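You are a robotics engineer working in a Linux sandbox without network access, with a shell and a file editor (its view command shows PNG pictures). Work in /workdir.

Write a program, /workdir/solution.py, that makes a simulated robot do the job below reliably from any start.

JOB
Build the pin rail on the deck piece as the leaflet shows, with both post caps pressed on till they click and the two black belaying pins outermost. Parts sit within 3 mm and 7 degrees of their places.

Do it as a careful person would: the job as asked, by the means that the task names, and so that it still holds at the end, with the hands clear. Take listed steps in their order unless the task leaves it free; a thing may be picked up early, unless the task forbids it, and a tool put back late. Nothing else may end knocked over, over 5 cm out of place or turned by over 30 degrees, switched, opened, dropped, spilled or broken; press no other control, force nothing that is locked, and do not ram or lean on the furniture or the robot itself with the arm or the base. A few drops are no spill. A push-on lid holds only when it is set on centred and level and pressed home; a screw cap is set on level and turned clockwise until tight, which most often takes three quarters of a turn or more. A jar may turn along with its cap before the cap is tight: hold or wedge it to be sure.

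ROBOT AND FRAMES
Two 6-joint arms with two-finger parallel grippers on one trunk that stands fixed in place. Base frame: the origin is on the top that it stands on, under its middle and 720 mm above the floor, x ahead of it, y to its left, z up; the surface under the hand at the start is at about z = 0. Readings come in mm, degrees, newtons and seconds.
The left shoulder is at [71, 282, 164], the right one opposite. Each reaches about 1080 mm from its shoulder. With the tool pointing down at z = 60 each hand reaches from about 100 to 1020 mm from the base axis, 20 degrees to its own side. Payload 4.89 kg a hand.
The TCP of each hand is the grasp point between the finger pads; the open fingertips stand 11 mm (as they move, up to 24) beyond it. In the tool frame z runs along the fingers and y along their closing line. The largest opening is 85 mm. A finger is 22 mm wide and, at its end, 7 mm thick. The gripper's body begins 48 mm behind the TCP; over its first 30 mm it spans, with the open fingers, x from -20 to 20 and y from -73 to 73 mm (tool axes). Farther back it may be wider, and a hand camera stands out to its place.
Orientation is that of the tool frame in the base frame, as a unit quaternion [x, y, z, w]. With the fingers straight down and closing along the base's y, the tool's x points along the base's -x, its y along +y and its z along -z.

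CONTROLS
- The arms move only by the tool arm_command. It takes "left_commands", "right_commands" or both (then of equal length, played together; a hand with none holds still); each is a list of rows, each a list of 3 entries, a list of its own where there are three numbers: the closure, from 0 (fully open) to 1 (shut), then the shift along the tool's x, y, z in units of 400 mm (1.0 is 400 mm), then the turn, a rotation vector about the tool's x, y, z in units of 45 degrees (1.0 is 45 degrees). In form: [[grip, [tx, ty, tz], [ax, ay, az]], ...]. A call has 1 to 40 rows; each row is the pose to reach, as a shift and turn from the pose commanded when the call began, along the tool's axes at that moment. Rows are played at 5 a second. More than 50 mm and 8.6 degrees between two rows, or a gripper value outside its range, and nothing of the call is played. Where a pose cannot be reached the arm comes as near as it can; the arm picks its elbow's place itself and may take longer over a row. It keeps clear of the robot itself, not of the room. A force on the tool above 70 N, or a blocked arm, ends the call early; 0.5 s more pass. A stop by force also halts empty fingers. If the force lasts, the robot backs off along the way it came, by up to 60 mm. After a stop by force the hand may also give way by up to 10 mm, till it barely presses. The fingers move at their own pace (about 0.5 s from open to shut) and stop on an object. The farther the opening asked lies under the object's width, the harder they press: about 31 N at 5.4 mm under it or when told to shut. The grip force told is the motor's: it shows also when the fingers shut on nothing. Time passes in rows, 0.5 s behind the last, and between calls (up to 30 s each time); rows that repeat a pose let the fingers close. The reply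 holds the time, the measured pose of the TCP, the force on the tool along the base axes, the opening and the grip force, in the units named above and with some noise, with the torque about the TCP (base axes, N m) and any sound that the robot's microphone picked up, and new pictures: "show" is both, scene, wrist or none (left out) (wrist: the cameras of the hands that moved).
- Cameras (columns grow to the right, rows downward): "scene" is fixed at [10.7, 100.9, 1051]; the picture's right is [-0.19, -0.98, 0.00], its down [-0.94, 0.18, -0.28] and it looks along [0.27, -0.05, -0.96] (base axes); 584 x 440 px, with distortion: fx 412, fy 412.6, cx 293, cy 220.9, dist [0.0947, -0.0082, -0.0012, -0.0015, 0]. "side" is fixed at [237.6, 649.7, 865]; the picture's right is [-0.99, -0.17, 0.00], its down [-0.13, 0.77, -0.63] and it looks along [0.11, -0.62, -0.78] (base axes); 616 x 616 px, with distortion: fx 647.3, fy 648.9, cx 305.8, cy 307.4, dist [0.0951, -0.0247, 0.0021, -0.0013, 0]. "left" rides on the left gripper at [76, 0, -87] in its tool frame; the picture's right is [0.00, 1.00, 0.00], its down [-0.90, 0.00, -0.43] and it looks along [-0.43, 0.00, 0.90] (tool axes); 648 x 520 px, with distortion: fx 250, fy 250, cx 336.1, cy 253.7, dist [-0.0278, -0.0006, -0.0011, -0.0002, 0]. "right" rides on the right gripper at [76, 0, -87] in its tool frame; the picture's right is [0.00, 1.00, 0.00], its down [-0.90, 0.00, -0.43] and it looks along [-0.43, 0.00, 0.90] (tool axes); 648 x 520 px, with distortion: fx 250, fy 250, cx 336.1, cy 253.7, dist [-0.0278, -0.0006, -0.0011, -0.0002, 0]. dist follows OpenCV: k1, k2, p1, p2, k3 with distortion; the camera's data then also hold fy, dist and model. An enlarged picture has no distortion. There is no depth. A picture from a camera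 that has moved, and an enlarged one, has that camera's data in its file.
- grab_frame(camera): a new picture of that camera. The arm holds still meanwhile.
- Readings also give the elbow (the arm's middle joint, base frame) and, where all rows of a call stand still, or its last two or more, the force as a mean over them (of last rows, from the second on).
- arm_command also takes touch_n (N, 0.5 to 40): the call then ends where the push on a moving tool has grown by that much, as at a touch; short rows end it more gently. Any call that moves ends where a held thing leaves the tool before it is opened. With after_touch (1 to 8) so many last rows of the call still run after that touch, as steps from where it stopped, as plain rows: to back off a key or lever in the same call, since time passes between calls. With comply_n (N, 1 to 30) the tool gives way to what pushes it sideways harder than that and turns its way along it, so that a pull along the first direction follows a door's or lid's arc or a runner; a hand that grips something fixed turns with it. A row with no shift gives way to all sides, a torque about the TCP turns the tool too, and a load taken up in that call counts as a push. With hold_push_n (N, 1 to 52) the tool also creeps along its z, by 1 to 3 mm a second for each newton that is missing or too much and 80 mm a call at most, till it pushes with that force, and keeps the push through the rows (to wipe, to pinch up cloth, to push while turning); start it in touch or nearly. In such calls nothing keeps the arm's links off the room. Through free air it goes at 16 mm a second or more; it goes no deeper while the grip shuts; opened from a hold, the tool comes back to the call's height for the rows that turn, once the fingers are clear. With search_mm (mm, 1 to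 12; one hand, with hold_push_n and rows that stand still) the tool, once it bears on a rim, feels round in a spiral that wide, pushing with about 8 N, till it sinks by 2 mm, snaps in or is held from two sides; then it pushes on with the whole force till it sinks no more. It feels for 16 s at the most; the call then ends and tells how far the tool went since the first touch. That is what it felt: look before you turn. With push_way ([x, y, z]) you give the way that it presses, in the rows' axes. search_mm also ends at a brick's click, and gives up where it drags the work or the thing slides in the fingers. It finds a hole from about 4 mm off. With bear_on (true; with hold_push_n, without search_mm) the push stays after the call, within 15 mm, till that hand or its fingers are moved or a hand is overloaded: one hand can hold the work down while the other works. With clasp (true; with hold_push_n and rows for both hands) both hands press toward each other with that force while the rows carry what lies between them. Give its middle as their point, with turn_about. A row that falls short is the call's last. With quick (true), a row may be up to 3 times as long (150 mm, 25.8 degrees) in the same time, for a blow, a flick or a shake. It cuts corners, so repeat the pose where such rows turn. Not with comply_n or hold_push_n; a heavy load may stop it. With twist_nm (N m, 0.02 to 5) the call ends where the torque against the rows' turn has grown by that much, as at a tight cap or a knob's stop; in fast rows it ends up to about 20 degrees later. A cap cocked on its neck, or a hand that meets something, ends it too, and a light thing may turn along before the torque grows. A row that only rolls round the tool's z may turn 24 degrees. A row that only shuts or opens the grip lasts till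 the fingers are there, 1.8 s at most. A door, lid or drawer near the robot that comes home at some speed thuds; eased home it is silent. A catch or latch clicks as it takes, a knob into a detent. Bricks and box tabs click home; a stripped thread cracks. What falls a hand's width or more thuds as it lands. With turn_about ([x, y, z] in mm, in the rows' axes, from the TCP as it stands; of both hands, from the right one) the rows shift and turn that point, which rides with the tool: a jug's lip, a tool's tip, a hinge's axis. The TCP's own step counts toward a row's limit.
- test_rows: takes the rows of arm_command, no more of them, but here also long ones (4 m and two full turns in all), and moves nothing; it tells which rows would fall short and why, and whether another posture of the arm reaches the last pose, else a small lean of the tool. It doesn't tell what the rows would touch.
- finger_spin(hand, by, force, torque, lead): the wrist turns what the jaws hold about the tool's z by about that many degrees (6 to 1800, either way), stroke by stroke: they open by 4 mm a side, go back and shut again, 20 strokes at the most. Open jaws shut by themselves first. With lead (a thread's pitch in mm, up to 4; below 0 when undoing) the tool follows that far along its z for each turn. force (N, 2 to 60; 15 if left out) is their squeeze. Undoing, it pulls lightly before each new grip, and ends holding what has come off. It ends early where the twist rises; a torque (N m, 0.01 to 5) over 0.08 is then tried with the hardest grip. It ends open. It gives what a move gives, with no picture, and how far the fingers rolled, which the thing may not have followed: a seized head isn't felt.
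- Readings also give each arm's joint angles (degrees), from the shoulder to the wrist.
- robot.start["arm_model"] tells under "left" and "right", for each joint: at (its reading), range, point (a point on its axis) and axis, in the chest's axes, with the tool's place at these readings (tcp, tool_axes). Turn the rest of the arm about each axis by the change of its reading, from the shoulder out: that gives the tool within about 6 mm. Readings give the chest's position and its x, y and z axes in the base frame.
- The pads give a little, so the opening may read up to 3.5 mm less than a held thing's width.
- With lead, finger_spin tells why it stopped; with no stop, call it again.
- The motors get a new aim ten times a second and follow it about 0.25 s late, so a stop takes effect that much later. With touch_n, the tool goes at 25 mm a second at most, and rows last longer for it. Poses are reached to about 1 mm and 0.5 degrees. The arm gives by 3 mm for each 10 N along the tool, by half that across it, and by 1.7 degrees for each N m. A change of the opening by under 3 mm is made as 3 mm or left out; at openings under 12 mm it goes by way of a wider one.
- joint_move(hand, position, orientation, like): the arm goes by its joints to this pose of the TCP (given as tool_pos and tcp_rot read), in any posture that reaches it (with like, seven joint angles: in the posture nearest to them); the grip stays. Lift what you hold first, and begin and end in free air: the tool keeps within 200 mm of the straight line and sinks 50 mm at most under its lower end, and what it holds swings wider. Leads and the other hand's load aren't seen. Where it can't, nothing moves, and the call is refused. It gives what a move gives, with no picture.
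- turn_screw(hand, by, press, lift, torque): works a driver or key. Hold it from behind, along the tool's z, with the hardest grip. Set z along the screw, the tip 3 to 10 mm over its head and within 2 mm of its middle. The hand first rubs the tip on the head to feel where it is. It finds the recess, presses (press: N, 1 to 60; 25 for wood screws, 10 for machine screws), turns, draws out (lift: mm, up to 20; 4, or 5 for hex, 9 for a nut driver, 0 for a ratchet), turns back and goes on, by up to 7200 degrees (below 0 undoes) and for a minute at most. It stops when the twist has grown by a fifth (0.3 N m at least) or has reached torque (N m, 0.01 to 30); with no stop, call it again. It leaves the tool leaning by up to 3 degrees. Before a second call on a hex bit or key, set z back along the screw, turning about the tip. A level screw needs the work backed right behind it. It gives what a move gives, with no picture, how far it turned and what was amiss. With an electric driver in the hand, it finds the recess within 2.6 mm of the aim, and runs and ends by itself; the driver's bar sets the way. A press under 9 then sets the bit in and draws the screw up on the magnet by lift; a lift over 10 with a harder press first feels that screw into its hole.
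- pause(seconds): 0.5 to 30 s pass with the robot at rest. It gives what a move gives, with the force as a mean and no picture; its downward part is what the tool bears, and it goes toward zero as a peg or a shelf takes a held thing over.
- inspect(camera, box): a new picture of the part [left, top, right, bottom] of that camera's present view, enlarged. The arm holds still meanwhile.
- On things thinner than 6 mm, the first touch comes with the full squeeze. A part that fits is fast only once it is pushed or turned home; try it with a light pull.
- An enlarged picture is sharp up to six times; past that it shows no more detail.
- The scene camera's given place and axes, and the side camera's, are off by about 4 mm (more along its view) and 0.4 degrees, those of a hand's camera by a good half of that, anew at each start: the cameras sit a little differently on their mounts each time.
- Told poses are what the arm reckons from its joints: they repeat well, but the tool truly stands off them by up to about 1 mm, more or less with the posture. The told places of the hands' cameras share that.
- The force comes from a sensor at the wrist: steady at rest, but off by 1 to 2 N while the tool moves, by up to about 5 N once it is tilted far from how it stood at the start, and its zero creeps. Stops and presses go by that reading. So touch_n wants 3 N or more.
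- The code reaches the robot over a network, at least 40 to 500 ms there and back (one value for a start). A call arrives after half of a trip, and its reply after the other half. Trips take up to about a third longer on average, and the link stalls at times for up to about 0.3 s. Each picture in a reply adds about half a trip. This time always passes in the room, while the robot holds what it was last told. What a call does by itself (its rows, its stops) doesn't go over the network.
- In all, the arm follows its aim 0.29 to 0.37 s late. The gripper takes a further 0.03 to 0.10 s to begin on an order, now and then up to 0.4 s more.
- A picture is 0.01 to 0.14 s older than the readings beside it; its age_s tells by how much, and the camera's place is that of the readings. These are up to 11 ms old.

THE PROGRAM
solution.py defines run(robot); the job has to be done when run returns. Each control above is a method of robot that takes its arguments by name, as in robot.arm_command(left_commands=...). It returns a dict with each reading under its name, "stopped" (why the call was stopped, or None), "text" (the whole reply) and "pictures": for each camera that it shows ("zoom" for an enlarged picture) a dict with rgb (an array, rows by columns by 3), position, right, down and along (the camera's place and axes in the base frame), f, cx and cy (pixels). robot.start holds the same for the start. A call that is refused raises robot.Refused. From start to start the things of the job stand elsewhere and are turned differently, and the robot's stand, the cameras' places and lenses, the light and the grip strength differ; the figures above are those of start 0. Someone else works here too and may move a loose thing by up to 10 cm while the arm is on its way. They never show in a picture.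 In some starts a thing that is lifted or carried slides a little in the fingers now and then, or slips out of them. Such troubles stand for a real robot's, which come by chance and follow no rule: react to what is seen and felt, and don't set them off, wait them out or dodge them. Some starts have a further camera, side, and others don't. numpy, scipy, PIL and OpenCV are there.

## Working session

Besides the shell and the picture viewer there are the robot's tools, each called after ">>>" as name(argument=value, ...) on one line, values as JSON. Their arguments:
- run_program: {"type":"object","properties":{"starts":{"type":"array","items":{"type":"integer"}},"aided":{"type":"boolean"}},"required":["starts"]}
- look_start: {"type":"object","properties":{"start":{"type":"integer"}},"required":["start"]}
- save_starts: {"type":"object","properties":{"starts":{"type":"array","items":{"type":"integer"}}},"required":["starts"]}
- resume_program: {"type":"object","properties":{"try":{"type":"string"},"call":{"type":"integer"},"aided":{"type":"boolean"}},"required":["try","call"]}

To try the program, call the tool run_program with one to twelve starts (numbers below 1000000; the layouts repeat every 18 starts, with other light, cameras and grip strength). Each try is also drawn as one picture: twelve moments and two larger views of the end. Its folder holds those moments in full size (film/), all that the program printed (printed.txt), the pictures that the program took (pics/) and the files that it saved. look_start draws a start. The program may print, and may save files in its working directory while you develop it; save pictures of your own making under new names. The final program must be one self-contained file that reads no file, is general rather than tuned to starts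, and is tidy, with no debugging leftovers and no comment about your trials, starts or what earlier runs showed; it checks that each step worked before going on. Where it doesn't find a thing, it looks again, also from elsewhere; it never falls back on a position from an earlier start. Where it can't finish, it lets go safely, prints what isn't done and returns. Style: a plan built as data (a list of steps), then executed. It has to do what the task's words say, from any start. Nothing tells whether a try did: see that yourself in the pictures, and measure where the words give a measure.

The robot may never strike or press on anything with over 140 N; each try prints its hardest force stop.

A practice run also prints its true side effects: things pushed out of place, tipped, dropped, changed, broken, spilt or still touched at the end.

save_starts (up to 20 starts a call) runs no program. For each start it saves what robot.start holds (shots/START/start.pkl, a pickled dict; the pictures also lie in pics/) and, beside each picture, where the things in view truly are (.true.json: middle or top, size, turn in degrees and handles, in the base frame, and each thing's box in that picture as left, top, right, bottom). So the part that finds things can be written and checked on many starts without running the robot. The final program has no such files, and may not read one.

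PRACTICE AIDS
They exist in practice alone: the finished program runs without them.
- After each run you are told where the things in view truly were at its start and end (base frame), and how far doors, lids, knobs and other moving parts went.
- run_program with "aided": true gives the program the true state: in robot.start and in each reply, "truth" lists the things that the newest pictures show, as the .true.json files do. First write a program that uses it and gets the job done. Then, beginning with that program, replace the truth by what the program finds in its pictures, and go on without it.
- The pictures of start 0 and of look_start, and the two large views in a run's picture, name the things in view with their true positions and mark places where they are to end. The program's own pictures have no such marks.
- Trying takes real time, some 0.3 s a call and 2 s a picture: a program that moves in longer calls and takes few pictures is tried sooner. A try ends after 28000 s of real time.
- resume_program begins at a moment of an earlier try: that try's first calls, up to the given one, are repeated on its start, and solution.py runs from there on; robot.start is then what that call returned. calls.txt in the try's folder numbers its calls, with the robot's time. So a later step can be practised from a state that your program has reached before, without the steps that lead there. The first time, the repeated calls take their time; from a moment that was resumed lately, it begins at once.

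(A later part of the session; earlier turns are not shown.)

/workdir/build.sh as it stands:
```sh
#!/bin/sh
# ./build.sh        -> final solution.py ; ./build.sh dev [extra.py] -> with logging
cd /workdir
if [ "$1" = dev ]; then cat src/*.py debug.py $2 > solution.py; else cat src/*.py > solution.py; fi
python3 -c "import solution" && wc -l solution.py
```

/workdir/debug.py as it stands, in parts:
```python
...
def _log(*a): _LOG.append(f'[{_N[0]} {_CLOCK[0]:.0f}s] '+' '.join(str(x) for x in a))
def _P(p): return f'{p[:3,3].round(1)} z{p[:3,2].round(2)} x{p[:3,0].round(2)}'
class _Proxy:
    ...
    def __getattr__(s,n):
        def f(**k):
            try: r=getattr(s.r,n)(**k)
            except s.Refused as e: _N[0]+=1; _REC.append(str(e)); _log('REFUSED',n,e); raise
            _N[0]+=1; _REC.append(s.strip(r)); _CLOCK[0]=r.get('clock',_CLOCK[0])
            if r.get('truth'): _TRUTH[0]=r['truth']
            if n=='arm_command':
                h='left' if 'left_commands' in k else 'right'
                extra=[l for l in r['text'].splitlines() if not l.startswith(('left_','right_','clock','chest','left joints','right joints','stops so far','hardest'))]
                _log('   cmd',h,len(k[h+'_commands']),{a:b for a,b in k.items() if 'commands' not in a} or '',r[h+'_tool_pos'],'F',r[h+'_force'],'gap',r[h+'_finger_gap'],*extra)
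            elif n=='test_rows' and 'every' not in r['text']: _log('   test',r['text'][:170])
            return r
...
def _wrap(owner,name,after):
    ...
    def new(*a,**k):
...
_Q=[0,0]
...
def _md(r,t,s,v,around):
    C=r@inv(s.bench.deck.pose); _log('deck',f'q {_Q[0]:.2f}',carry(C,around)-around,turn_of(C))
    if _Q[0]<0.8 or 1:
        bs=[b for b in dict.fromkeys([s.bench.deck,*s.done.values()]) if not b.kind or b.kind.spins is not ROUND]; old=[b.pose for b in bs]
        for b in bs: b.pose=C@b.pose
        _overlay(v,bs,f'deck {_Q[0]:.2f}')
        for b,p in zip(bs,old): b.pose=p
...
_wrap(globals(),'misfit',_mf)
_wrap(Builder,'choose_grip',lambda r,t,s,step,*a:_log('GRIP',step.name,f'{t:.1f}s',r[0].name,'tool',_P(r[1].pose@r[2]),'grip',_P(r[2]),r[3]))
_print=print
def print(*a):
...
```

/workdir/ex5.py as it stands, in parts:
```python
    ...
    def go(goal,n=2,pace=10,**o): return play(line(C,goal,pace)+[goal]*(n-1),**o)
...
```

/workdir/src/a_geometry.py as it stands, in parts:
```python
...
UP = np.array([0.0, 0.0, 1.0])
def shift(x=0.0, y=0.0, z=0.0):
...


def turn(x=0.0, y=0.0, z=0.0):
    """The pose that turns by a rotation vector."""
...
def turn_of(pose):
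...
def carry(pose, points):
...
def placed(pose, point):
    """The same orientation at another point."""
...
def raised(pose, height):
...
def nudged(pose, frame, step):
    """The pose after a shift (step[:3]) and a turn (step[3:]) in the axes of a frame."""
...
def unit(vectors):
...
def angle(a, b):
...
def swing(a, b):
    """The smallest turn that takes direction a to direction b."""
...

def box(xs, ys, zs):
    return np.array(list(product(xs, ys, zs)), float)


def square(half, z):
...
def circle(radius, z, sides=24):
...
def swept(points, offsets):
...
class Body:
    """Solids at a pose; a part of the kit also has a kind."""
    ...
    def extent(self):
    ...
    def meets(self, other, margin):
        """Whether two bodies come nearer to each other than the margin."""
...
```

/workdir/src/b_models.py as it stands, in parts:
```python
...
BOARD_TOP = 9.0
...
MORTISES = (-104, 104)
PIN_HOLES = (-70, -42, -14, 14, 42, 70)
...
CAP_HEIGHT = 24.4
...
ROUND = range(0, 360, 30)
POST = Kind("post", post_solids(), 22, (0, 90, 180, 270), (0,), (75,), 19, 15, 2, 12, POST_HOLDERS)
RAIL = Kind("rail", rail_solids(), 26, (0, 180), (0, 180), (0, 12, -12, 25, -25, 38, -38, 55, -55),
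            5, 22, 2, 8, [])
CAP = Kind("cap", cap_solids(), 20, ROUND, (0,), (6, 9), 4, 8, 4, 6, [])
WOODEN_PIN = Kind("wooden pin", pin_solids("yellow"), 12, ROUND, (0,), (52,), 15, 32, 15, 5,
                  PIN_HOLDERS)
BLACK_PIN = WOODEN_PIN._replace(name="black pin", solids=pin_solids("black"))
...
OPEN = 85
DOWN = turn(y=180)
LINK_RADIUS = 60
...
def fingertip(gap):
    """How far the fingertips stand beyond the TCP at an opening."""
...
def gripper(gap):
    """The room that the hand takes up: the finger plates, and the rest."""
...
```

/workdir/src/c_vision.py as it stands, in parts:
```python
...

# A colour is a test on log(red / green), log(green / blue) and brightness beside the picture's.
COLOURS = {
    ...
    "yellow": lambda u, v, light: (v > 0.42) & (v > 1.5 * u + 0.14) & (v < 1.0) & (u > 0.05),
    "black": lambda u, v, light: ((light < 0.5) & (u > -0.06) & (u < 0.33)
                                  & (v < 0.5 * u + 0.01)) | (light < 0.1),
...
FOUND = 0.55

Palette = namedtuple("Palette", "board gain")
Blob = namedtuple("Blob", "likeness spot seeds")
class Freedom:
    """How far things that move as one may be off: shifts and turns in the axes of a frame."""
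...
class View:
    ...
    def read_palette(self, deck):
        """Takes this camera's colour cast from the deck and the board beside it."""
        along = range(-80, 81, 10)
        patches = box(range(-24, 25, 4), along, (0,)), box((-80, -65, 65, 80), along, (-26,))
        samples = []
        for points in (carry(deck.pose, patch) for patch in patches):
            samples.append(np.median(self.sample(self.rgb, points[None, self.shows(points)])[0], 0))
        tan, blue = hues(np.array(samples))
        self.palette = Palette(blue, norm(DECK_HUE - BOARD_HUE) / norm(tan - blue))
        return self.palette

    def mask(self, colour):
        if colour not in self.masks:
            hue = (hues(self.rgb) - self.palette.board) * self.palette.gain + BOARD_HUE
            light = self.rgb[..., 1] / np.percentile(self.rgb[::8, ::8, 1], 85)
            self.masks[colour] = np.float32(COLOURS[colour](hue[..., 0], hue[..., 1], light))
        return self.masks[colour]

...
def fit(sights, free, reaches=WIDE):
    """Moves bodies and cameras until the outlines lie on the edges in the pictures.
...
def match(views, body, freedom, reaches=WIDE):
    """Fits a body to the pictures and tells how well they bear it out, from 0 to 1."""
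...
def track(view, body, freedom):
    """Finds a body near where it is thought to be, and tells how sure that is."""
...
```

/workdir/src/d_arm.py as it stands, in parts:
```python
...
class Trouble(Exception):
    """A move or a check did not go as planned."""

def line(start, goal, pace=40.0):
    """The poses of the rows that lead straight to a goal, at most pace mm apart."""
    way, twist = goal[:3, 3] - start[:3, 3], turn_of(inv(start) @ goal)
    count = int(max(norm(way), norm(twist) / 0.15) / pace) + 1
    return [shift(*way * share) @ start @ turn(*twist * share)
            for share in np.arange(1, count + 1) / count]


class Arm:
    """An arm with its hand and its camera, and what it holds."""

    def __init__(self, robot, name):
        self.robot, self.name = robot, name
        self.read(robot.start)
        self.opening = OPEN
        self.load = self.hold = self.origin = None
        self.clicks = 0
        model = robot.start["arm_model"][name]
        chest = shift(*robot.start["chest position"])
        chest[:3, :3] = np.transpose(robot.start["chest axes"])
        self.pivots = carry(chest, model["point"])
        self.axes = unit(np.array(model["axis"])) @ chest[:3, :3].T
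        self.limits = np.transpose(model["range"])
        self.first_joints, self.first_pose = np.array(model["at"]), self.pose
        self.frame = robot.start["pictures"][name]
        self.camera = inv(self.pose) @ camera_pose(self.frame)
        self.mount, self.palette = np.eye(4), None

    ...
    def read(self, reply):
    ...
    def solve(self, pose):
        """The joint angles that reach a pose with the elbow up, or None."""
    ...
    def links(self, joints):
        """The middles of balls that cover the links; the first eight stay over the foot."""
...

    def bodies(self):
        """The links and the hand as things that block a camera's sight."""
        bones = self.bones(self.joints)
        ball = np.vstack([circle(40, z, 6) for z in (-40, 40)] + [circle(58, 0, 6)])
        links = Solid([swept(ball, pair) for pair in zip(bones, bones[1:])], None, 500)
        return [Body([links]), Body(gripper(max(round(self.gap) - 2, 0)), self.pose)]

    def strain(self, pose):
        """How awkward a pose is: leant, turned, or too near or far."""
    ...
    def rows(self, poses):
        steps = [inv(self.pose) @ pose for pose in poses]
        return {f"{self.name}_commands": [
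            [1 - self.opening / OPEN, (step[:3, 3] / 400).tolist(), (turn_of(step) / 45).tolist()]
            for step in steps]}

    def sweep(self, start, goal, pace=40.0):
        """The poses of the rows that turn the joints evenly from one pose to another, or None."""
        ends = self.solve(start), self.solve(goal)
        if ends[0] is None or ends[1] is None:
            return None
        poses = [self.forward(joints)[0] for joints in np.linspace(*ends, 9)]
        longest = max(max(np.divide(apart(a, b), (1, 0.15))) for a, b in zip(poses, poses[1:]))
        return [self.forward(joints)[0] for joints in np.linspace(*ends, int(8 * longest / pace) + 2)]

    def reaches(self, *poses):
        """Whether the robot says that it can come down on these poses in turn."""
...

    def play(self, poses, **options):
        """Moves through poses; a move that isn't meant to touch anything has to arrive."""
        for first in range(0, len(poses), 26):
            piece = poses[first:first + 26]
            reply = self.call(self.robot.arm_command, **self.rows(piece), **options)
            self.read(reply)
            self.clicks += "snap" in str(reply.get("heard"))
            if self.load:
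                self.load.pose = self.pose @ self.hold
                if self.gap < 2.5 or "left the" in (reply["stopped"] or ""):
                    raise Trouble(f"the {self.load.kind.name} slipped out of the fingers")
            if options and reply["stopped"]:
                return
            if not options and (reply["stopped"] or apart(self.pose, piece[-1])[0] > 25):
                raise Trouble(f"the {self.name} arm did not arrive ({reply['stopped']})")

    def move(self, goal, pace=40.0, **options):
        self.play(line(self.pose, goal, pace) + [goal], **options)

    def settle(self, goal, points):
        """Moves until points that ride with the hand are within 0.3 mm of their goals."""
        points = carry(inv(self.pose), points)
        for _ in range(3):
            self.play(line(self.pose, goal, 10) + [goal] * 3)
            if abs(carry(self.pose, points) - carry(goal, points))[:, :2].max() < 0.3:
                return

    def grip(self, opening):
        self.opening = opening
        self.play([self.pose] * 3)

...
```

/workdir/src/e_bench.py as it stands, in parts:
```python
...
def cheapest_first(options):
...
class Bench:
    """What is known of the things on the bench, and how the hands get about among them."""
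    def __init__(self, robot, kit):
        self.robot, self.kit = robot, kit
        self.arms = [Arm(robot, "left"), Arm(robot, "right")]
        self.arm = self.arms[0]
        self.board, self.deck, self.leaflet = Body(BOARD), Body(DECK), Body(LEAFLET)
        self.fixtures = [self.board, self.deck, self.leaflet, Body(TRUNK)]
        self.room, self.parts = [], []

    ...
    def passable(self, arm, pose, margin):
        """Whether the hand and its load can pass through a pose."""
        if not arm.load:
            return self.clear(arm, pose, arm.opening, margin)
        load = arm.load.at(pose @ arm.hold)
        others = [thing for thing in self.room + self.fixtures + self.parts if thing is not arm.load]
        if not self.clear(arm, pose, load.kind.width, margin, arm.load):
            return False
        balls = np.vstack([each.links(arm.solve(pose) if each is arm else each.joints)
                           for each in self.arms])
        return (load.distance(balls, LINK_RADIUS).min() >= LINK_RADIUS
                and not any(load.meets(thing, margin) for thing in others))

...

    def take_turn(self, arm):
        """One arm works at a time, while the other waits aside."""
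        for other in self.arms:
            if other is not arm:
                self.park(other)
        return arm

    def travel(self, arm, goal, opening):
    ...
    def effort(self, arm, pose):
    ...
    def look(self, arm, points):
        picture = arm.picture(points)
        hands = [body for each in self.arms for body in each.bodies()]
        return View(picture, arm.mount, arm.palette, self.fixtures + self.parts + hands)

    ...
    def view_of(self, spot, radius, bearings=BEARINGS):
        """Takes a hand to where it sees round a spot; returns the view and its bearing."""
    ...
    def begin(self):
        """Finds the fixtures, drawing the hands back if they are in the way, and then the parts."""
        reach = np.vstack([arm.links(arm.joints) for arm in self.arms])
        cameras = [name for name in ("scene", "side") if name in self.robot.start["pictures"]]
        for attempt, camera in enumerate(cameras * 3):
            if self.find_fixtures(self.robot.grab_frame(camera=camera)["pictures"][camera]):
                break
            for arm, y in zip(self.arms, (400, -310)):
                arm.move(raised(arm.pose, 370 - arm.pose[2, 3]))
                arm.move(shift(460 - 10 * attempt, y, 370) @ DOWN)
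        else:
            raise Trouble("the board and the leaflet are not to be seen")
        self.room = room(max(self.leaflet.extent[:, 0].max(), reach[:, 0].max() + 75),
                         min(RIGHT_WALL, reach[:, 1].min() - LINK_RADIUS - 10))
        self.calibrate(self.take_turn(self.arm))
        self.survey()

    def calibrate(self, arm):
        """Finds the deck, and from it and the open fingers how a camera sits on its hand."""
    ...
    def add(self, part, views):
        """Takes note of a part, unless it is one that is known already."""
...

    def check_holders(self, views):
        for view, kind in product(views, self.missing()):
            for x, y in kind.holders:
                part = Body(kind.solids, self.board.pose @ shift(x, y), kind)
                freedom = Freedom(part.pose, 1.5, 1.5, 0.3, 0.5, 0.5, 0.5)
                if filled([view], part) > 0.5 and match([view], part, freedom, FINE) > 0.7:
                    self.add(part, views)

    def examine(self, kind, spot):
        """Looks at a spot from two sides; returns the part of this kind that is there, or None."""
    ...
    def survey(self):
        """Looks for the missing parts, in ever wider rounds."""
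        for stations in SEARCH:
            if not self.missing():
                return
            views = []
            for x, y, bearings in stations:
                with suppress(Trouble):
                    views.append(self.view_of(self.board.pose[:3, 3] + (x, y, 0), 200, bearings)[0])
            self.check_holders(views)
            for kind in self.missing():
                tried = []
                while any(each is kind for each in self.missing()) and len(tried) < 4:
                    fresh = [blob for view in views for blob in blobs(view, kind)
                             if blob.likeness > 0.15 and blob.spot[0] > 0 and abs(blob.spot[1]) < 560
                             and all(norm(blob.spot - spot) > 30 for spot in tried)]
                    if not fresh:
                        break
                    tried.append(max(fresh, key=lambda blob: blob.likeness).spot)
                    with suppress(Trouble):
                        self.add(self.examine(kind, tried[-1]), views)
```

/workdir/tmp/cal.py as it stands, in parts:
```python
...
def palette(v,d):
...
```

```bash
cd /workdir; git init -q . 2>/dev/null; printf 'runs/\nshots/\ntmp/\npics/\nstart0/\n__pycache__/\n' > .gitignore; git add -A >/dev/null 2>&1; git -c user.name=a -c user.email=a@b commit -qm "first full program" 2>&1 | tail -1; cp -r src tmp/src_v1
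cat > ed.py <<'E'
def sub(path,*pairs):
    path='/workdir/'+path; s=open(path).read()
    for a,b in zip(pairs[::2],pairs[1::2]):
        assert s.count(a)==1,(s.count(a),a)
        s=s.replace(a,b)
    open(path,'w').write(s)
def span(path,a,b,new):
    """replaces from the start of a up to (not including) b"""
    path='/workdir/'+path; s=open(path).read(); assert s.count(a)==1,(s.count(a),a)
    i=s.index(a); j=s.index(b,i+1) if b else len(s)
    open(path,'w').write(s[:i]+new+s[j:])
E
python3 - <<'E'
from ed import *
sub('src/a_geometry.py','''def box(xs''','''def between(a, b, share):
    """The pose that lies a share of the straight way from one pose to another."""
    return shift(*(b - a)[:3, 3] * share) @ a @ turn(*turn_of(inv(a) @ b) * share)


def box(xs''')
sub('src/c_vision.py','"board gain")','"board gain light")',
'norm(tan - blue))','norm(tan - blue), samples[0][1])',
'np.percentile(self.rgb[::8, ::8, 1], 85)','self.palette.light',
"beside the picture's","beside the deck's",
'(u > -0.06) & (u < 0.33)','(u > -0.08) & (u < 0.33)')
span('src/d_arm.py','    way, twist = goal','\n\nclass Arm','''    count = int(stride(start, goal) / pace) + 1
    return [between(start, goal, (k + 1) / count) for k in range(count)]
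''')
sub('src/d_arm.py','def line(','''def stride(start, goal):
    """The length of a move, with a turn counted as the shift that takes as long."""
    return max(np.divide(apart(start, goal), (1, 0.15)))


def line(''',
'max(max(np.divide(apart(a, b), (1, 0.15))) for a, b in zip(poses, poses[1:]))','max(map(stride, poses, poses[1:]))',
'        self.opening = OPEN\n','        self.aim, self.opening = self.pose, OPEN\n',
'steps = [inv(self.pose) @ pose','steps = [inv(self.aim) @ pose',
'''    def bodies(self):
        """The links and the hand as things that block a camera's sight."""
        bones = self.bones(self.joints)
''','''    def bodies(self, joints, pose, gap):
        """The links and the hand as things that are in the way."""
        bones = self.bones(joints)
''','Body(gripper(max(round(self.gap) - 2, 0)), self.pose)]','Body(gripper(gap), pose)]',
'''            self.read(reply)
            self.clicks''','''            self.read(reply)
            self.reckon_aim(piece, touched=bool(options and reply["stopped"]))
            self.clicks''',
'''    def play(self''','''    def reckon_aim(self, poses, touched):
        """Works out the pose that the robot now aims at, since the next rows count from it."""
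        aims = poses[-1:]
        if touched:
            aims = [aim for ends in zip([self.aim] + poses, poses) for aim in line(*ends, 0.5)]
        aim = min(aims, key=lambda aim: norm((aim - self.pose)[:3, 3]))
        self.aim = between(aim, self.pose, 0.4 if max(apart(aim, self.pose)) < 1.5 else 1)

    def play(self''',
'self.play(line(self.pose, goal, pace) + [goal]','self.play(line(self.aim, goal, pace) + [goal]',
'within 0.3 mm of','within 0.4 mm of',
'self.play(line(self.pose, goal, 10) + [goal] * 3)','self.play(line(self.aim, raised(goal, 3), 10) + [goal] * 2)',
'.max() < 0.3:','.max() < 0.4:',
'self.play([self.pose] * 3)','self.play([self.aim] * 3)')

span('src/e_bench.py','        self.room, self.parts = [], []','    def take_turn','''        self.room, self.parts, self.hints, self.waiting = [], [], [], {}

    # Getting about

    def obstacles(self, arm, part):
        """All that an arm must keep clear of, the other arm in its waiting place included."""
        other = [body for each, bodies in self.waiting.items() if each is not arm for body in bodies]
        things = self.room + self.fixtures + self.parts + other
        return [thing for thing in things if thing is not part]

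    def clear(self, arm, pose, gap, margin, part=None):
        """Whether the hand and the arm fit at a pose, leaving aside the part that it handles."""
        things = self.obstacles(arm, part)
        for solid, more in zip(gripper(gap), (0, 1.5)):
            hand = Body([solid], pose)
            if any(hand.meets(thing, margin + more + 4 * (thing is self.leaflet)) for thing in things):
                return False
        joints = arm.solve(pose)
        if joints is None:
            return False
        balls = arm.links(joints)[8:]
        return all(thing.distance(balls, LINK_RADIUS).min() >= LINK_RADIUS for thing in things)

    def passable(self, arm, pose, margin):
        """Whether the hand and its load can pass through a pose."""
        if not arm.load:
            return self.clear(arm, pose, arm.opening, margin)
        if not self.clear(arm, pose, round(arm.gap), margin, arm.load):
            return False
        load = arm.load.at(pose @ arm.hold)
        return (load.distance(arm.links(arm.solve(pose)), LINK_RADIUS).min() >= LINK_RADIUS
                and not any(load.meets(thing, margin) for thing in self.obstacles(arm, arm.load)))

    def route(self, arm, goal):
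        """The rows' poses that go up, across and down to a goal; a load goes low and slowly."""
        corners, levels, pace = Body(gripper(0)).corners, (160, 220, 285, 110, 70), 40
        if arm.load:
            corners = np.vstack([corners, carry(arm.hold, arm.load.corners)])
            levels, pace = sorted(levels), 20
        for level in levels:
            start, end = (raised(pose, max(0, level - carry(pose, corners)[:, 2].min()))
                          for pose in (arm.aim, goal))
            up, down = line(arm.aim, start, 0.75 * pace), line(end, goal, 0.75 * pace)
            across = arm.sweep(start, end, pace)
            if (across and all(self.passable(arm, pose, 0) for pose in up[1:] + down)
                    and all(self.passable(arm, pose, 10) for pose in across[1:-1])):
                return up + across + [end] + down + [goal]
        raise Trouble(f"the {arm.name} hand finds no free way")

    def waiting_place(self, arm):
        x = min(self.leaflet.pose[0, 3] - 20, 540)
        return shift(x, 470 if arm.name == "left" else -380, 370) @ DOWN

    def park(self, arm):
        goal = self.waiting_place(arm)
        if apart(arm.pose, goal)[0] > 15:
            arm.play(self.route(arm, goal))

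''')
sub('src/e_bench.py','for body in each.bodies()]','''
                 for body in each.bodies(each.joints, each.pose, max(round(each.gap) - 2, 0))]''',
'for each in self.arms \n','for each in self.arms\n',
'''        self.calibrate(self.take_turn(self.arm))
''','''        for arm in self.arms:
            place = self.waiting_place(arm)
            self.waiting[arm] = arm.bodies(arm.solve(place), place, OPEN)
        self.calibrate(self.take_turn(self.arm))
''',
'''        """Looks for the missing parts, in ever wider rounds."""
''','''        """Looks for the missing parts: where they were last seen, then in ever wider rounds."""
        while self.hints:
            with suppress(Trouble):
                self.add(self.examine(*self.hints.pop()), [])
''','blob.likeness > 0.15','blob.likeness > -0.5',
'''    def check_holders''','''    def forget(self, part):
        """Marks a part as one that has to be found again."""
        self.parts.remove(part)
        self.hints.append((part.kind, np.minimum(part.centre, (np.inf, np.inf, 40))))

    def check_holders''')
E
cat > src/f_job.py <<'E'
# ---------------------------------------------------------------- choosing a grasp

HOVER = 20
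LEANS = range(-165, 180, 15)
MOST_LEAN = 66
FREE_SPOTS = [(-55, 200), (-85, 215), (-30, 225), (85, 90), (85, -90), (-90, 100), (-90, -90)]

# grip: the tool's pose on the part     width: the gap that holds it     opening: the gap before
Grasp = namedtuple("Grasp", "arm part grip width opening")


def ways_across(kind):
    """The directions from which fingers can shut on a part's sides, with the heights for it."""
    return [(turn(z=spin) @ turn(y=180 + lean), kind.grips)
            for spin, lean in product(kind.spins, LEANS)]


def ways_endwise(kind):
    """The same for fingers that shut on a part's two ends."""
    length = np.ptp(Body(kind.solids).corners[:, 2])
    return [(turn(z=spin) @ turn(x=side), [length / 2])
            for spin, side in product(range(0, 360, 15), (90, -90)) if length < OPEN - 20]


def grips(part, way, heights, width):
    """The tool's poses on a part for one direction, the firmest first."""
    kind, downhill = part.kind, -np.sign((part.pose @ way)[2, 0])
    spots = [(0, depth) for depth in (kind.depth, kind.depth / 2 + 1, 3.5)]
    spots += [(5, 7), (7, 3.5), (1.5, 3), (-1.5, 3), (-6, 3.5), (0, 1), (0, -1)]
    for (across, depth), height in product(spots, heights):
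        if depth >= 3 or kind is RAIL:
            yield shift(z=height) @ way @ shift(-across * downhill, 0, depth - fingertip(width))


def lean_of(pose):
    return angle(pose[:3, 2], -UP)


def backed(pose, distance):
    """A tool pose drawn back upward, in the plane of its finger plates."""
    return shift(*distance * unit(UP - pose[2, 1] * pose[:3, 1])) @ pose


class Planner:
    """Chooses how to take hold of parts, with regard to where they are to go."""

    def __init__(self, bench):
        self.bench = bench
        self.tried = []

    def setbacks(self, pose):
        """How often the hand has already tried much the same pose."""
        return sum(distance < 40 and degrees < 20
                   for distance, degrees in (apart(pose, other) for other in self.tried))

    def opening_for(self, arm, part, pose, width):
        """An opening with which the hand can come down on a part and shut, or None."""
        if self.bench.clear(arm, pose, width, 0.7, part):
            for opening in (width + 20, width + 12, width + 7):
                if all(self.bench.clear(arm, backed(pose, back), opening, 0.7, part)
                       for back in (0, 15, 35, 60)):
                    return opening
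        return None

    def can_let_go(self, grasp, pose, above):
        """Whether the hand has room to come down to a pose, to open, and to rise again."""
        return all(self.bench.clear(grasp.arm, at, grasp.width + more, 0.5, grasp.part)
                   for at, more in ((pose, 9), (pose, 0), (above, 9)))

    def seatings(self, grasp, step):
        """The turns of a part in its seat that leave room for the hand, each with its drop."""
        kind, seat = step.kind, self.bench.deck.pose @ step.seat
        options = []
        for end, spin, drop in product(kind.ends, kind.spins, (0, kind.slack)):
            twist = turn(x=end) @ turn(z=spin)
            pose = raised(seat @ twist @ grasp.grip, drop)
            if lean_of(pose) < MOST_LEAN + 8:
                options.append((grasp.arm.strain(pose) + 2 * bool(drop), twist, drop, pose))
        for twist, drop, pose in cheapest_first(options):
            above = raised(pose, kind.entry + HOVER - drop)
            if self.can_let_go(grasp, pose, above):
                yield twist, drop, (above, pose)

    def grasps(self, parts, ways, serves):
        """Grasps that fit and serve a purpose, the easiest first; each way comes with its cost."""
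        options = [(cost + self.bench.effort(arm, pose) + 2 * self.setbacks(pose), arm, part, way, heights)
                   for part, (cost, way, heights), arm in product(parts, ways, self.bench.arms)
                   if lean_of(pose := part.pose @ shift(z=heights[0]) @ way) < MOST_LEAN]
        for arm, part, way, heights in cheapest_first(options):
            width = round(np.ptp(part.corners @ way[:3, 1]))
            for grip in grips(part, way, heights, width):
                grasp = Grasp(arm, part, grip, width, self.opening_for(arm, part, part.pose @ grip, width))
                if grasp.opening and serves(grasp):
                    yield grasp
                    break

    def direct_grasps(self, parts, step):
        """Grasps that serve both for picking up and for seating."""
        seats = [step.seat @ turn(x=end) @ turn(z=spin) for end in step.kind.ends for spin in (0, 180)]
        ways = [(lean / 12 + (lean / 45) ** 2, way, heights) for way, heights in ways_across(step.kind)
                if (lean := min(lean_of(seat @ way) for seat in seats)) < MOST_LEAN]
        return self.grasps(parts, ways, lambda grasp: any(self.seatings(grasp, step)))

    def in_reach(self, grasp):
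        pose = grasp.part.pose @ grasp.grip
        return self.bench.take_turn(grasp.arm).reaches(backed(pose, 60), pose)

    def grasp_for(self, parts, step):
        """The easiest grasp with which one of these parts can be seated, or None."""
        for grasp in self.direct_grasps(parts, step):
            if self.in_reach(grasp) and any(grasp.arm.reaches(*poses) for _, _, poses
                                            in islice(self.seatings(grasp, step), 3)):
                return grasp
        return None

    def places(self, part):
        """Poses in which a part can be laid down in the open."""
        axis = part.pose[:3, 2]
        upright = part.kind is CAP and axis[2] > 0.7
        level = swing(axis, UP if upright else axis * (1, 1, 0)) @ placed(part.pose, np.zeros(3))
        for (x, y), yaw in product(FREE_SPOTS, sorted(range(-135, 181, 45), key=abs)):
            laid = part.at(self.bench.board.pose @ shift(x, y) @ turn(z=yaw) @ level @ shift(*-part.middle))
            place = raised(laid.pose, BOARD_TOP - laid.extent[:, 2].min())
            laid.pose = raised(place, 11)
            if not any(laid.meets(thing, 10) for thing in self.bench.obstacles(None, part)):
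                yield place

    def transfer_for(self, part, step):
        """A grasp and a place to lay a part down so that it can then be seated, or None."""
        def handy(place):
            pose, part.pose = part.pose, place
            found = any(self.direct_grasps([part], step))
            part.pose = pose
            return found

        ways = [(0, *way) for way in ways_across(part.kind)] + [(2, *way) for way in ways_endwise(part.kind)]
        places = list(islice(filter(handy, self.places(part)), 6))
        for grasp in filter(self.in_reach, self.grasps([part], ways, bool)):
            for place in places:
                pose = place @ grasp.grip
                if self.can_let_go(grasp, pose, raised(pose, 50)) and grasp.arm.reaches(pose):
                    return grasp, place
        return None


# ---------------------------------------------------------------- building

PECKS = [(0, 0), (0, 0), (0, 0.7), (0.6, -0.4), (-0.6, -0.4), (1.3, 0.6), (-1.3, 0.6), (0, -1.4)]
Step = namedtuple("Step", "stage name action kind seat")


def misfit(part, seat):
    """How far a part's ends are from their places in a seat: sideways, and upward."""
    ends = box((0,), (0,), (part.corners[:, 2].min(), part.corners[:, 2].max()))
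    errors = min((carry(part.pose, ends) - carry(seat @ turn(x=end), ends)
                  for end in part.kind.ends), key=norm)
    return norm(errors[:, :2], axis=1).max(), errors[:, 2].max()


class Builder:
    """Carries out the steps of the plan on a bench."""

    def __init__(self, bench):
        self.bench, self.planner = bench, Planner(bench)
        self.done = {}

    def loose_parts(self, kind):
        return [part for part in self.bench.parts
                if part.kind is kind and part not in self.done.values()]

    def lose(self, part, why):
        self.bench.forget(part)
        self.done = {name: other for name, other in self.done.items() if other is not part}
        return Trouble(f"the {part.kind.name} {why}")

    # Measuring

    def measure_deck(self, view, around):
        """The deck's pose as a picture has it, from all that stands firmly on it."""
        deck = self.bench.deck
        known = {body: body.pose for body in [deck, *self.done.values()]}
        firm = [body for body in known if body is deck or body.kind.spins is not ROUND]
        freedom = Freedom(shift(*around), 2, 2, 0.7, 0.15, 0.15, 0.4)
        sureness = fit([(view, body) for body in firm], dict.fromkeys(firm, freedom))
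        seen = deck.pose if sureness > FOUND else known[deck]
        change = inv(known[deck]) @ seen
        slide = np.r_[change[:2, 3], 0, 0, 0, turn_of(change)[2]]
        for body, pose in known.items():
            body.pose = nudged(pose, known[deck], slide / 2)
        return seen

    def measure_load(self, arm, step):
        """Finds how the part sits in the fingers, and returns the view of it and its seat."""
        part = arm.load
        view = self.bench.look(arm, np.vstack([swept(part.extent, square(8, 0)), self.surroundings(step)]))
        part.pose = arm.pose @ arm.hold
        if track(view, part, Freedom(arm.pose @ shift(z=12), 3, 0.5, 3, 1, 5, 1)) < FOUND:
            raise Trouble(f"the {part.kind.name} is not to be made out in the fingers")
        arm.hold = inv(arm.pose) @ part.pose
        return view

    def surroundings(self, step):
        """Points round the mouth of a seat, for a picture to take in."""
        radius = 38 if step.kind is POST else 25
        return (self.bench.deck.pose @ step.seat)[:3, 3] + circle(radius, step.kind.entry)

    def shows_seated(self, view, part, step, tolerance):
        seat = self.measure_deck(view, part.centre) @ step.seat
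        part.pose = seat
        sureness = match([view], part, Freedom(shift(*part.centre), 0.5, 0.5, 3, 0.7, 0.7, 0.5))
        sideways, upward = misfit(part, seat)
        part.pose = self.bench.deck.pose @ step.seat
        return sureness > FOUND and sideways < 2.5 and upward < tolerance

    def is_seated(self, part, step, tolerance, view=None):
        """Whether a part is in its seat; where a view leaves doubt, it is looked at again."""
        view = view or self.bench.look(self.bench.arm, np.vstack([part.extent, self.surroundings(step)]))
        for bearings in ((0, 45, 315), (135, 180, 225), None):
            if self.shows_seated(view, part, step, tolerance):
                return True
            if bearings:
                view, _ = self.bench.view_of(part.centre, part.radius + 25, bearings)
        return False

    # Handling

    def pick(self, grasp):
        arm, part, grip, width, opening = grasp
        before = part.centre
        self.planner.tried.append(part.pose @ grip)
        self.bench.travel(arm, backed(part.pose @ grip, 60), opening)
        view = self.bench.look(arm, swept(part.extent, square(15, 0)))
        sureness = track(view, part, Freedom(shift(*before), 4, 4, 0.7, 0.7, 0.7, 3))
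        if sureness < FOUND or norm(part.centre - before) > 6:
            raise self.lose(part, "is not to be seen where it was")
        pose = part.pose @ grip
        arm.move(backed(pose, 55))
        arm.move(backed(pose, 6), 5, touch_n=5)
        if apart(arm.pose, pose)[0] < 9:
            arm.move(pose, 2.5, touch_n=4)
        if apart(arm.pose, pose)[0] > 3:
            raise self.lose(part, "could not be reached: the fingers touched something")
        arm.grip(0)
        if not -4 < arm.gap - width < 2.5:
            arm.grip(opening)
            raise self.lose(part, "was not between the fingers")
        hold = inv(arm.pose) @ part.pose
        arm.load, arm.hold, arm.origin = part, shift(y=-(hold @ grip)[1, 3]) @ hold, part.pose
        arm.move(raised(arm.aim, 40), 10)

    def lower(self, arm, seat, end):
        """Lowers the held part to a height over its seat, jiggling it where it may catch."""
        kind, goal = arm.load.kind, seat @ inv(arm.hold)
        height = kind.entry + 3
        arm.settle(raised(goal, height), arm.load.extent)
        for peck, (x, y) in enumerate(PECKS):
            jiggle = np.roll(circle(0.5, 0, 4), peck, 0) + (x, y, 0)
            poses = [shift(*jiggle[k % 4] + z * UP) @ goal
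                     for k, z in enumerate(np.arange(height, end + 2, -1.2))]
            arm.play(poses + [raised(goal, end)] * 2, touch_n=kind.push)
            height = misfit(arm.load, seat)[1] + 1.5
            if height < max(end, 0) + 5:
                return

    def insert(self, grasp, step):
        """Brings the held part into its seat, measuring both anew before each try."""
        arm, part, kind = grasp.arm, grasp.part, step.kind
        for _ in range(8):
            seatings = self.planner.seatings(grasp._replace(grip=inv(arm.hold)), step)
            choice = next((each for each in seatings if arm.reaches(*each[2])), None)
            if choice is None:
                raise Trouble(f"the hand has no room to seat the {kind.name} as it is held")
            twist, drop, (above, _) = choice
            if max(apart(arm.pose, above)) > 15:
                self.bench.travel(arm, above, 0)
            arm.move(above, 10)
            view = self.measure_load(arm, step)
            seat = self.measure_deck(view, self.surroundings(step).mean(0)) @ step.seat @ twist
            sideways, upward = misfit(part, seat)
            if sideways > 4 or abs(upward - kind.entry - HOVER) > 4:
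                continue
            self.lower(arm, seat, drop or -1)
            self.measure_load(arm, step)
            sideways, upward = misfit(part, seat)
            if sideways < 4 and upward < kind.slack + 1:
                return
            arm.move(raised(arm.aim, kind.entry + HOVER - upward), 5)
        raise Trouble(f"the {kind.name} does not go into its seat")

    def release(self, arm):
        arm.load = None
        arm.grip(round(arm.gap) + 9)
        arm.move(backed(arm.aim, 50), 12)

    def lay_down(self, arm, place):
        part = arm.load
        self.bench.travel(arm, raised(place @ inv(arm.hold), 45), 0)
        self.lower(arm, place, -2)
        self.bench.forget(part)
        self.release(arm)

    def free_hand(self):
        """After trouble: the hand rises, and a part that is still held goes back where it lay."""
        arm = self.bench.arm
        try:
            arm.move(raised(arm.aim, np.clip(200 - arm.pose[2, 3], 0, 45)), 12)
            if arm.load:
                self.lay_down(arm, arm.origin)
        finally:
            if arm.load and arm.gap < 2.5:
                self.bench.forget(arm.load)
                arm.load = None

    def bring_out(self, part, step):
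        """Moves a part that can't be seated from where it lies to a better place."""
        transfer = self.planner.transfer_for(part, step)
        if transfer is None:
            raise self.lose(part, "lies where no hand can take it")
        grasp, place = transfer
        self.pick(grasp)
        self.lay_down(grasp.arm, place)

    # The actions that steps name

    def mount(self, step):
        """Takes a loose part, sets it into its seat and sees that it sits there."""
        tolerance = 4.0 if step.kind is CAP else 2.0
        for _ in range(3):
            self.bench.survey()
            parts = self.loose_parts(step.kind)
            if not parts:
                raise Trouble(f"no loose {step.kind.name} is to be seen")
            for part in parts:
                if max(np.abs(misfit(part, self.bench.deck.pose @ step.seat))) < tolerance + 1:
                    return part
            grasp = self.planner.grasp_for(parts, step)
            if grasp is None:
                self.bring_out(parts[0], step)
                continue
            self.pick(grasp)
            self.insert(grasp, step)
            self.release(grasp.arm)
            if not self.is_seated(grasp.part, step, tolerance):
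                raise self.lose(grasp.part, "does not sit in its seat")
            return grasp.part
        raise Trouble(f"the {step.kind.name} does not come to lie handily")

    def press(self, step):
        """Presses a cap home with the shut fingertips, harder each time, till it clicks."""
        bench = self.bench
        cap = min((part for part in self.done.values() if part.kind is CAP),
                  key=lambda part: misfit(part, bench.deck.pose @ step.seat))
        touches = [raised(step.seat, CAP_HEIGHT + fingertip(0)) @ turn(z=yaw) @ DOWN for yaw in (0, 90, -90)]
        for arm, touch in product([bench.arm] + bench.arms, touches):
            pose = bench.deck.pose @ touch
            if bench.clear(arm, pose, 0, 1, cap) and bench.take_turn(arm).reaches(pose):
                break
        else:
            raise Trouble("no hand has room to press the cap")
        bench.travel(arm, raised(pose, 45), 40)
        if not self.is_seated(cap, step, 4.5):
            raise self.lose(cap, "does not sit on its post")
        pose = bench.deck.pose @ touch
        bench.travel(arm, raised(pose, 25), 0)
        arm.move(raised(pose, 8), 10)
        arm.move(raised(pose, -2), 2, touch_n=4)
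        arm.clicks = 0
        for force in (30, 42, 52):
            arm.play([arm.aim] * 10, hold_push_n=force)
            if arm.clicks:
                break
        arm.move(raised(arm.aim, 40), 10)
        bench.travel(arm, raised(pose, 45), 40)
        if not self.is_seated(cap, step, 2.0 if arm.clicks else 1.0):
            raise Trouble("the cap has not clicked home")
        return cap

    # Carrying out

    def is_due(self, step, plan):
        """Whether a step is still open while all earlier stages are done."""
        return step.name not in self.done and all(
            other.name in self.done for other in plan if other.stage < step.stage)

    def attempt(self, step):
        try:
            if self.bench.arm.load:
                raise Trouble("the hand is not free")
            part = step.action(self, step)
        except Trouble as trouble:
            print(f"Trouble with '{step.name}': {trouble}")
            with suppress(Trouble):
                self.free_hand()
        else:
            self.done[step.name] = part
            self.planner.tried.clear()
            print(f"Done: {step.name}")

    def review(self, plan):
        """Looks over the whole build; steps whose part is not in its seat are open again."""
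        view, _ = self.bench.view_of(self.bench.deck.centre + 80 * UP, 140, (0, 45, 315))
        for step in plan:
            part = self.done.get(step.name)
            if part and not self.is_seated(part, step, 4.0 if step.kind is CAP else 2.5, view):
                print(f"Trouble with '{step.name}': {self.lose(part, 'has left its seat')}")

    def carry_out(self, plan, rounds=3, tries=5):
        for _ in range(rounds):
            for step, _ in product(plan, range(tries)):
                if self.is_due(step, plan):
                    self.attempt(step)
            self.review(plan)
            if len(self.done) == len(plan):
                return


def make_plan():
    """The leaflet's stages in their order; each seat is a pose on the top of the deck."""
    mount, press = Builder.mount, Builder.press
    sides = list(zip(("right", "left"), MORTISES))
    pins = [BLACK_PIN] + 4 * [WOODEN_PIN] + [BLACK_PIN]
    return [
        *(Step(1, f"set the {side} post", mount, POST, shift(0, y, -15)) for side, y in sides),
        Step(2, "lay the rail", mount, RAIL, shift(z=72) @ turn(z=90) @ turn(y=90)),
        *(Step(3, f"set the {side} cap", mount, CAP, shift(0, y, 79)) for side, y in sides),
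        *(Step(4, f"press the {side} cap", press, CAP, shift(0, y, 79)) for side, y in sides),
        *(Step(5, f"set a {kind.name} in hole {number}", mount, kind, shift(0, y, 47))
          for number, (kind, y) in enumerate(zip(pins, PIN_HOLES), 1)),
    ]


def run(robot):
    plan = make_plan()
    bench = Bench(robot, [step.kind for step in plan if step.action is Builder.mount])
    builder = Builder(bench)
    try:
        bench.begin()
        builder.carry_out(plan)
    except Trouble as trouble:
        print(f"Stopping: {trouble}")
    for arm in bench.arms:
        with suppress(Trouble):
            bench.park(arm)
    undone = [step.name for step in plan if step.name not in builder.done]
    print("Not done: " + ", ".join(undone) if undone else "The pin rail is built.")
E
python3 - <<'E'
import sys; sys.path.insert(0,'/workdir')
from ed import *
span('debug.py',"_wrap(Builder,'choose_grip'","_print=print",'''def _G(r): return f'{r.arm.name} tool {_P(r.part.pose@r.grip)} grip {_P(r.grip)} {r.width} {r.opening}'
_wrap(Planner,'grasp_for',lambda r,t,s,parts,step:_log('GRIP',step.name,f'{t:.1f}s',r and _G(r)))
_wrap(Planner,'transfer_for',lambda r,t,s,part,step:_log('TRANSFER',step.name,f'{t:.1f}s',r and _G(r[0])+' to '+_P(r[1])))
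''')
sub('debug.py',"    C=r@inv(s.bench.deck.pose); _log('deck',f'q {_Q[0]:.2f}',carry(C,around)-around,turn_of(C))","    C=r@inv(s.bench.deck.pose); _log('deck',f'q {_Q[0]:.2f}',carry(C,around)-around,turn_of(C),'now',s.bench.deck.pose[:2,3],turn_of(s.bench.deck.pose)[2].round(2))",
"'left joints','right joints'","'left joints','right joints','stopped in'","r[h+'_finger_gap'],*extra)","r[h+'_finger_gap'],*extra,(r['stopped'] or '')[:70])")
E
./build.sh dev
```

```text
bash: line 119: git: command not found
1657 solution.py
```

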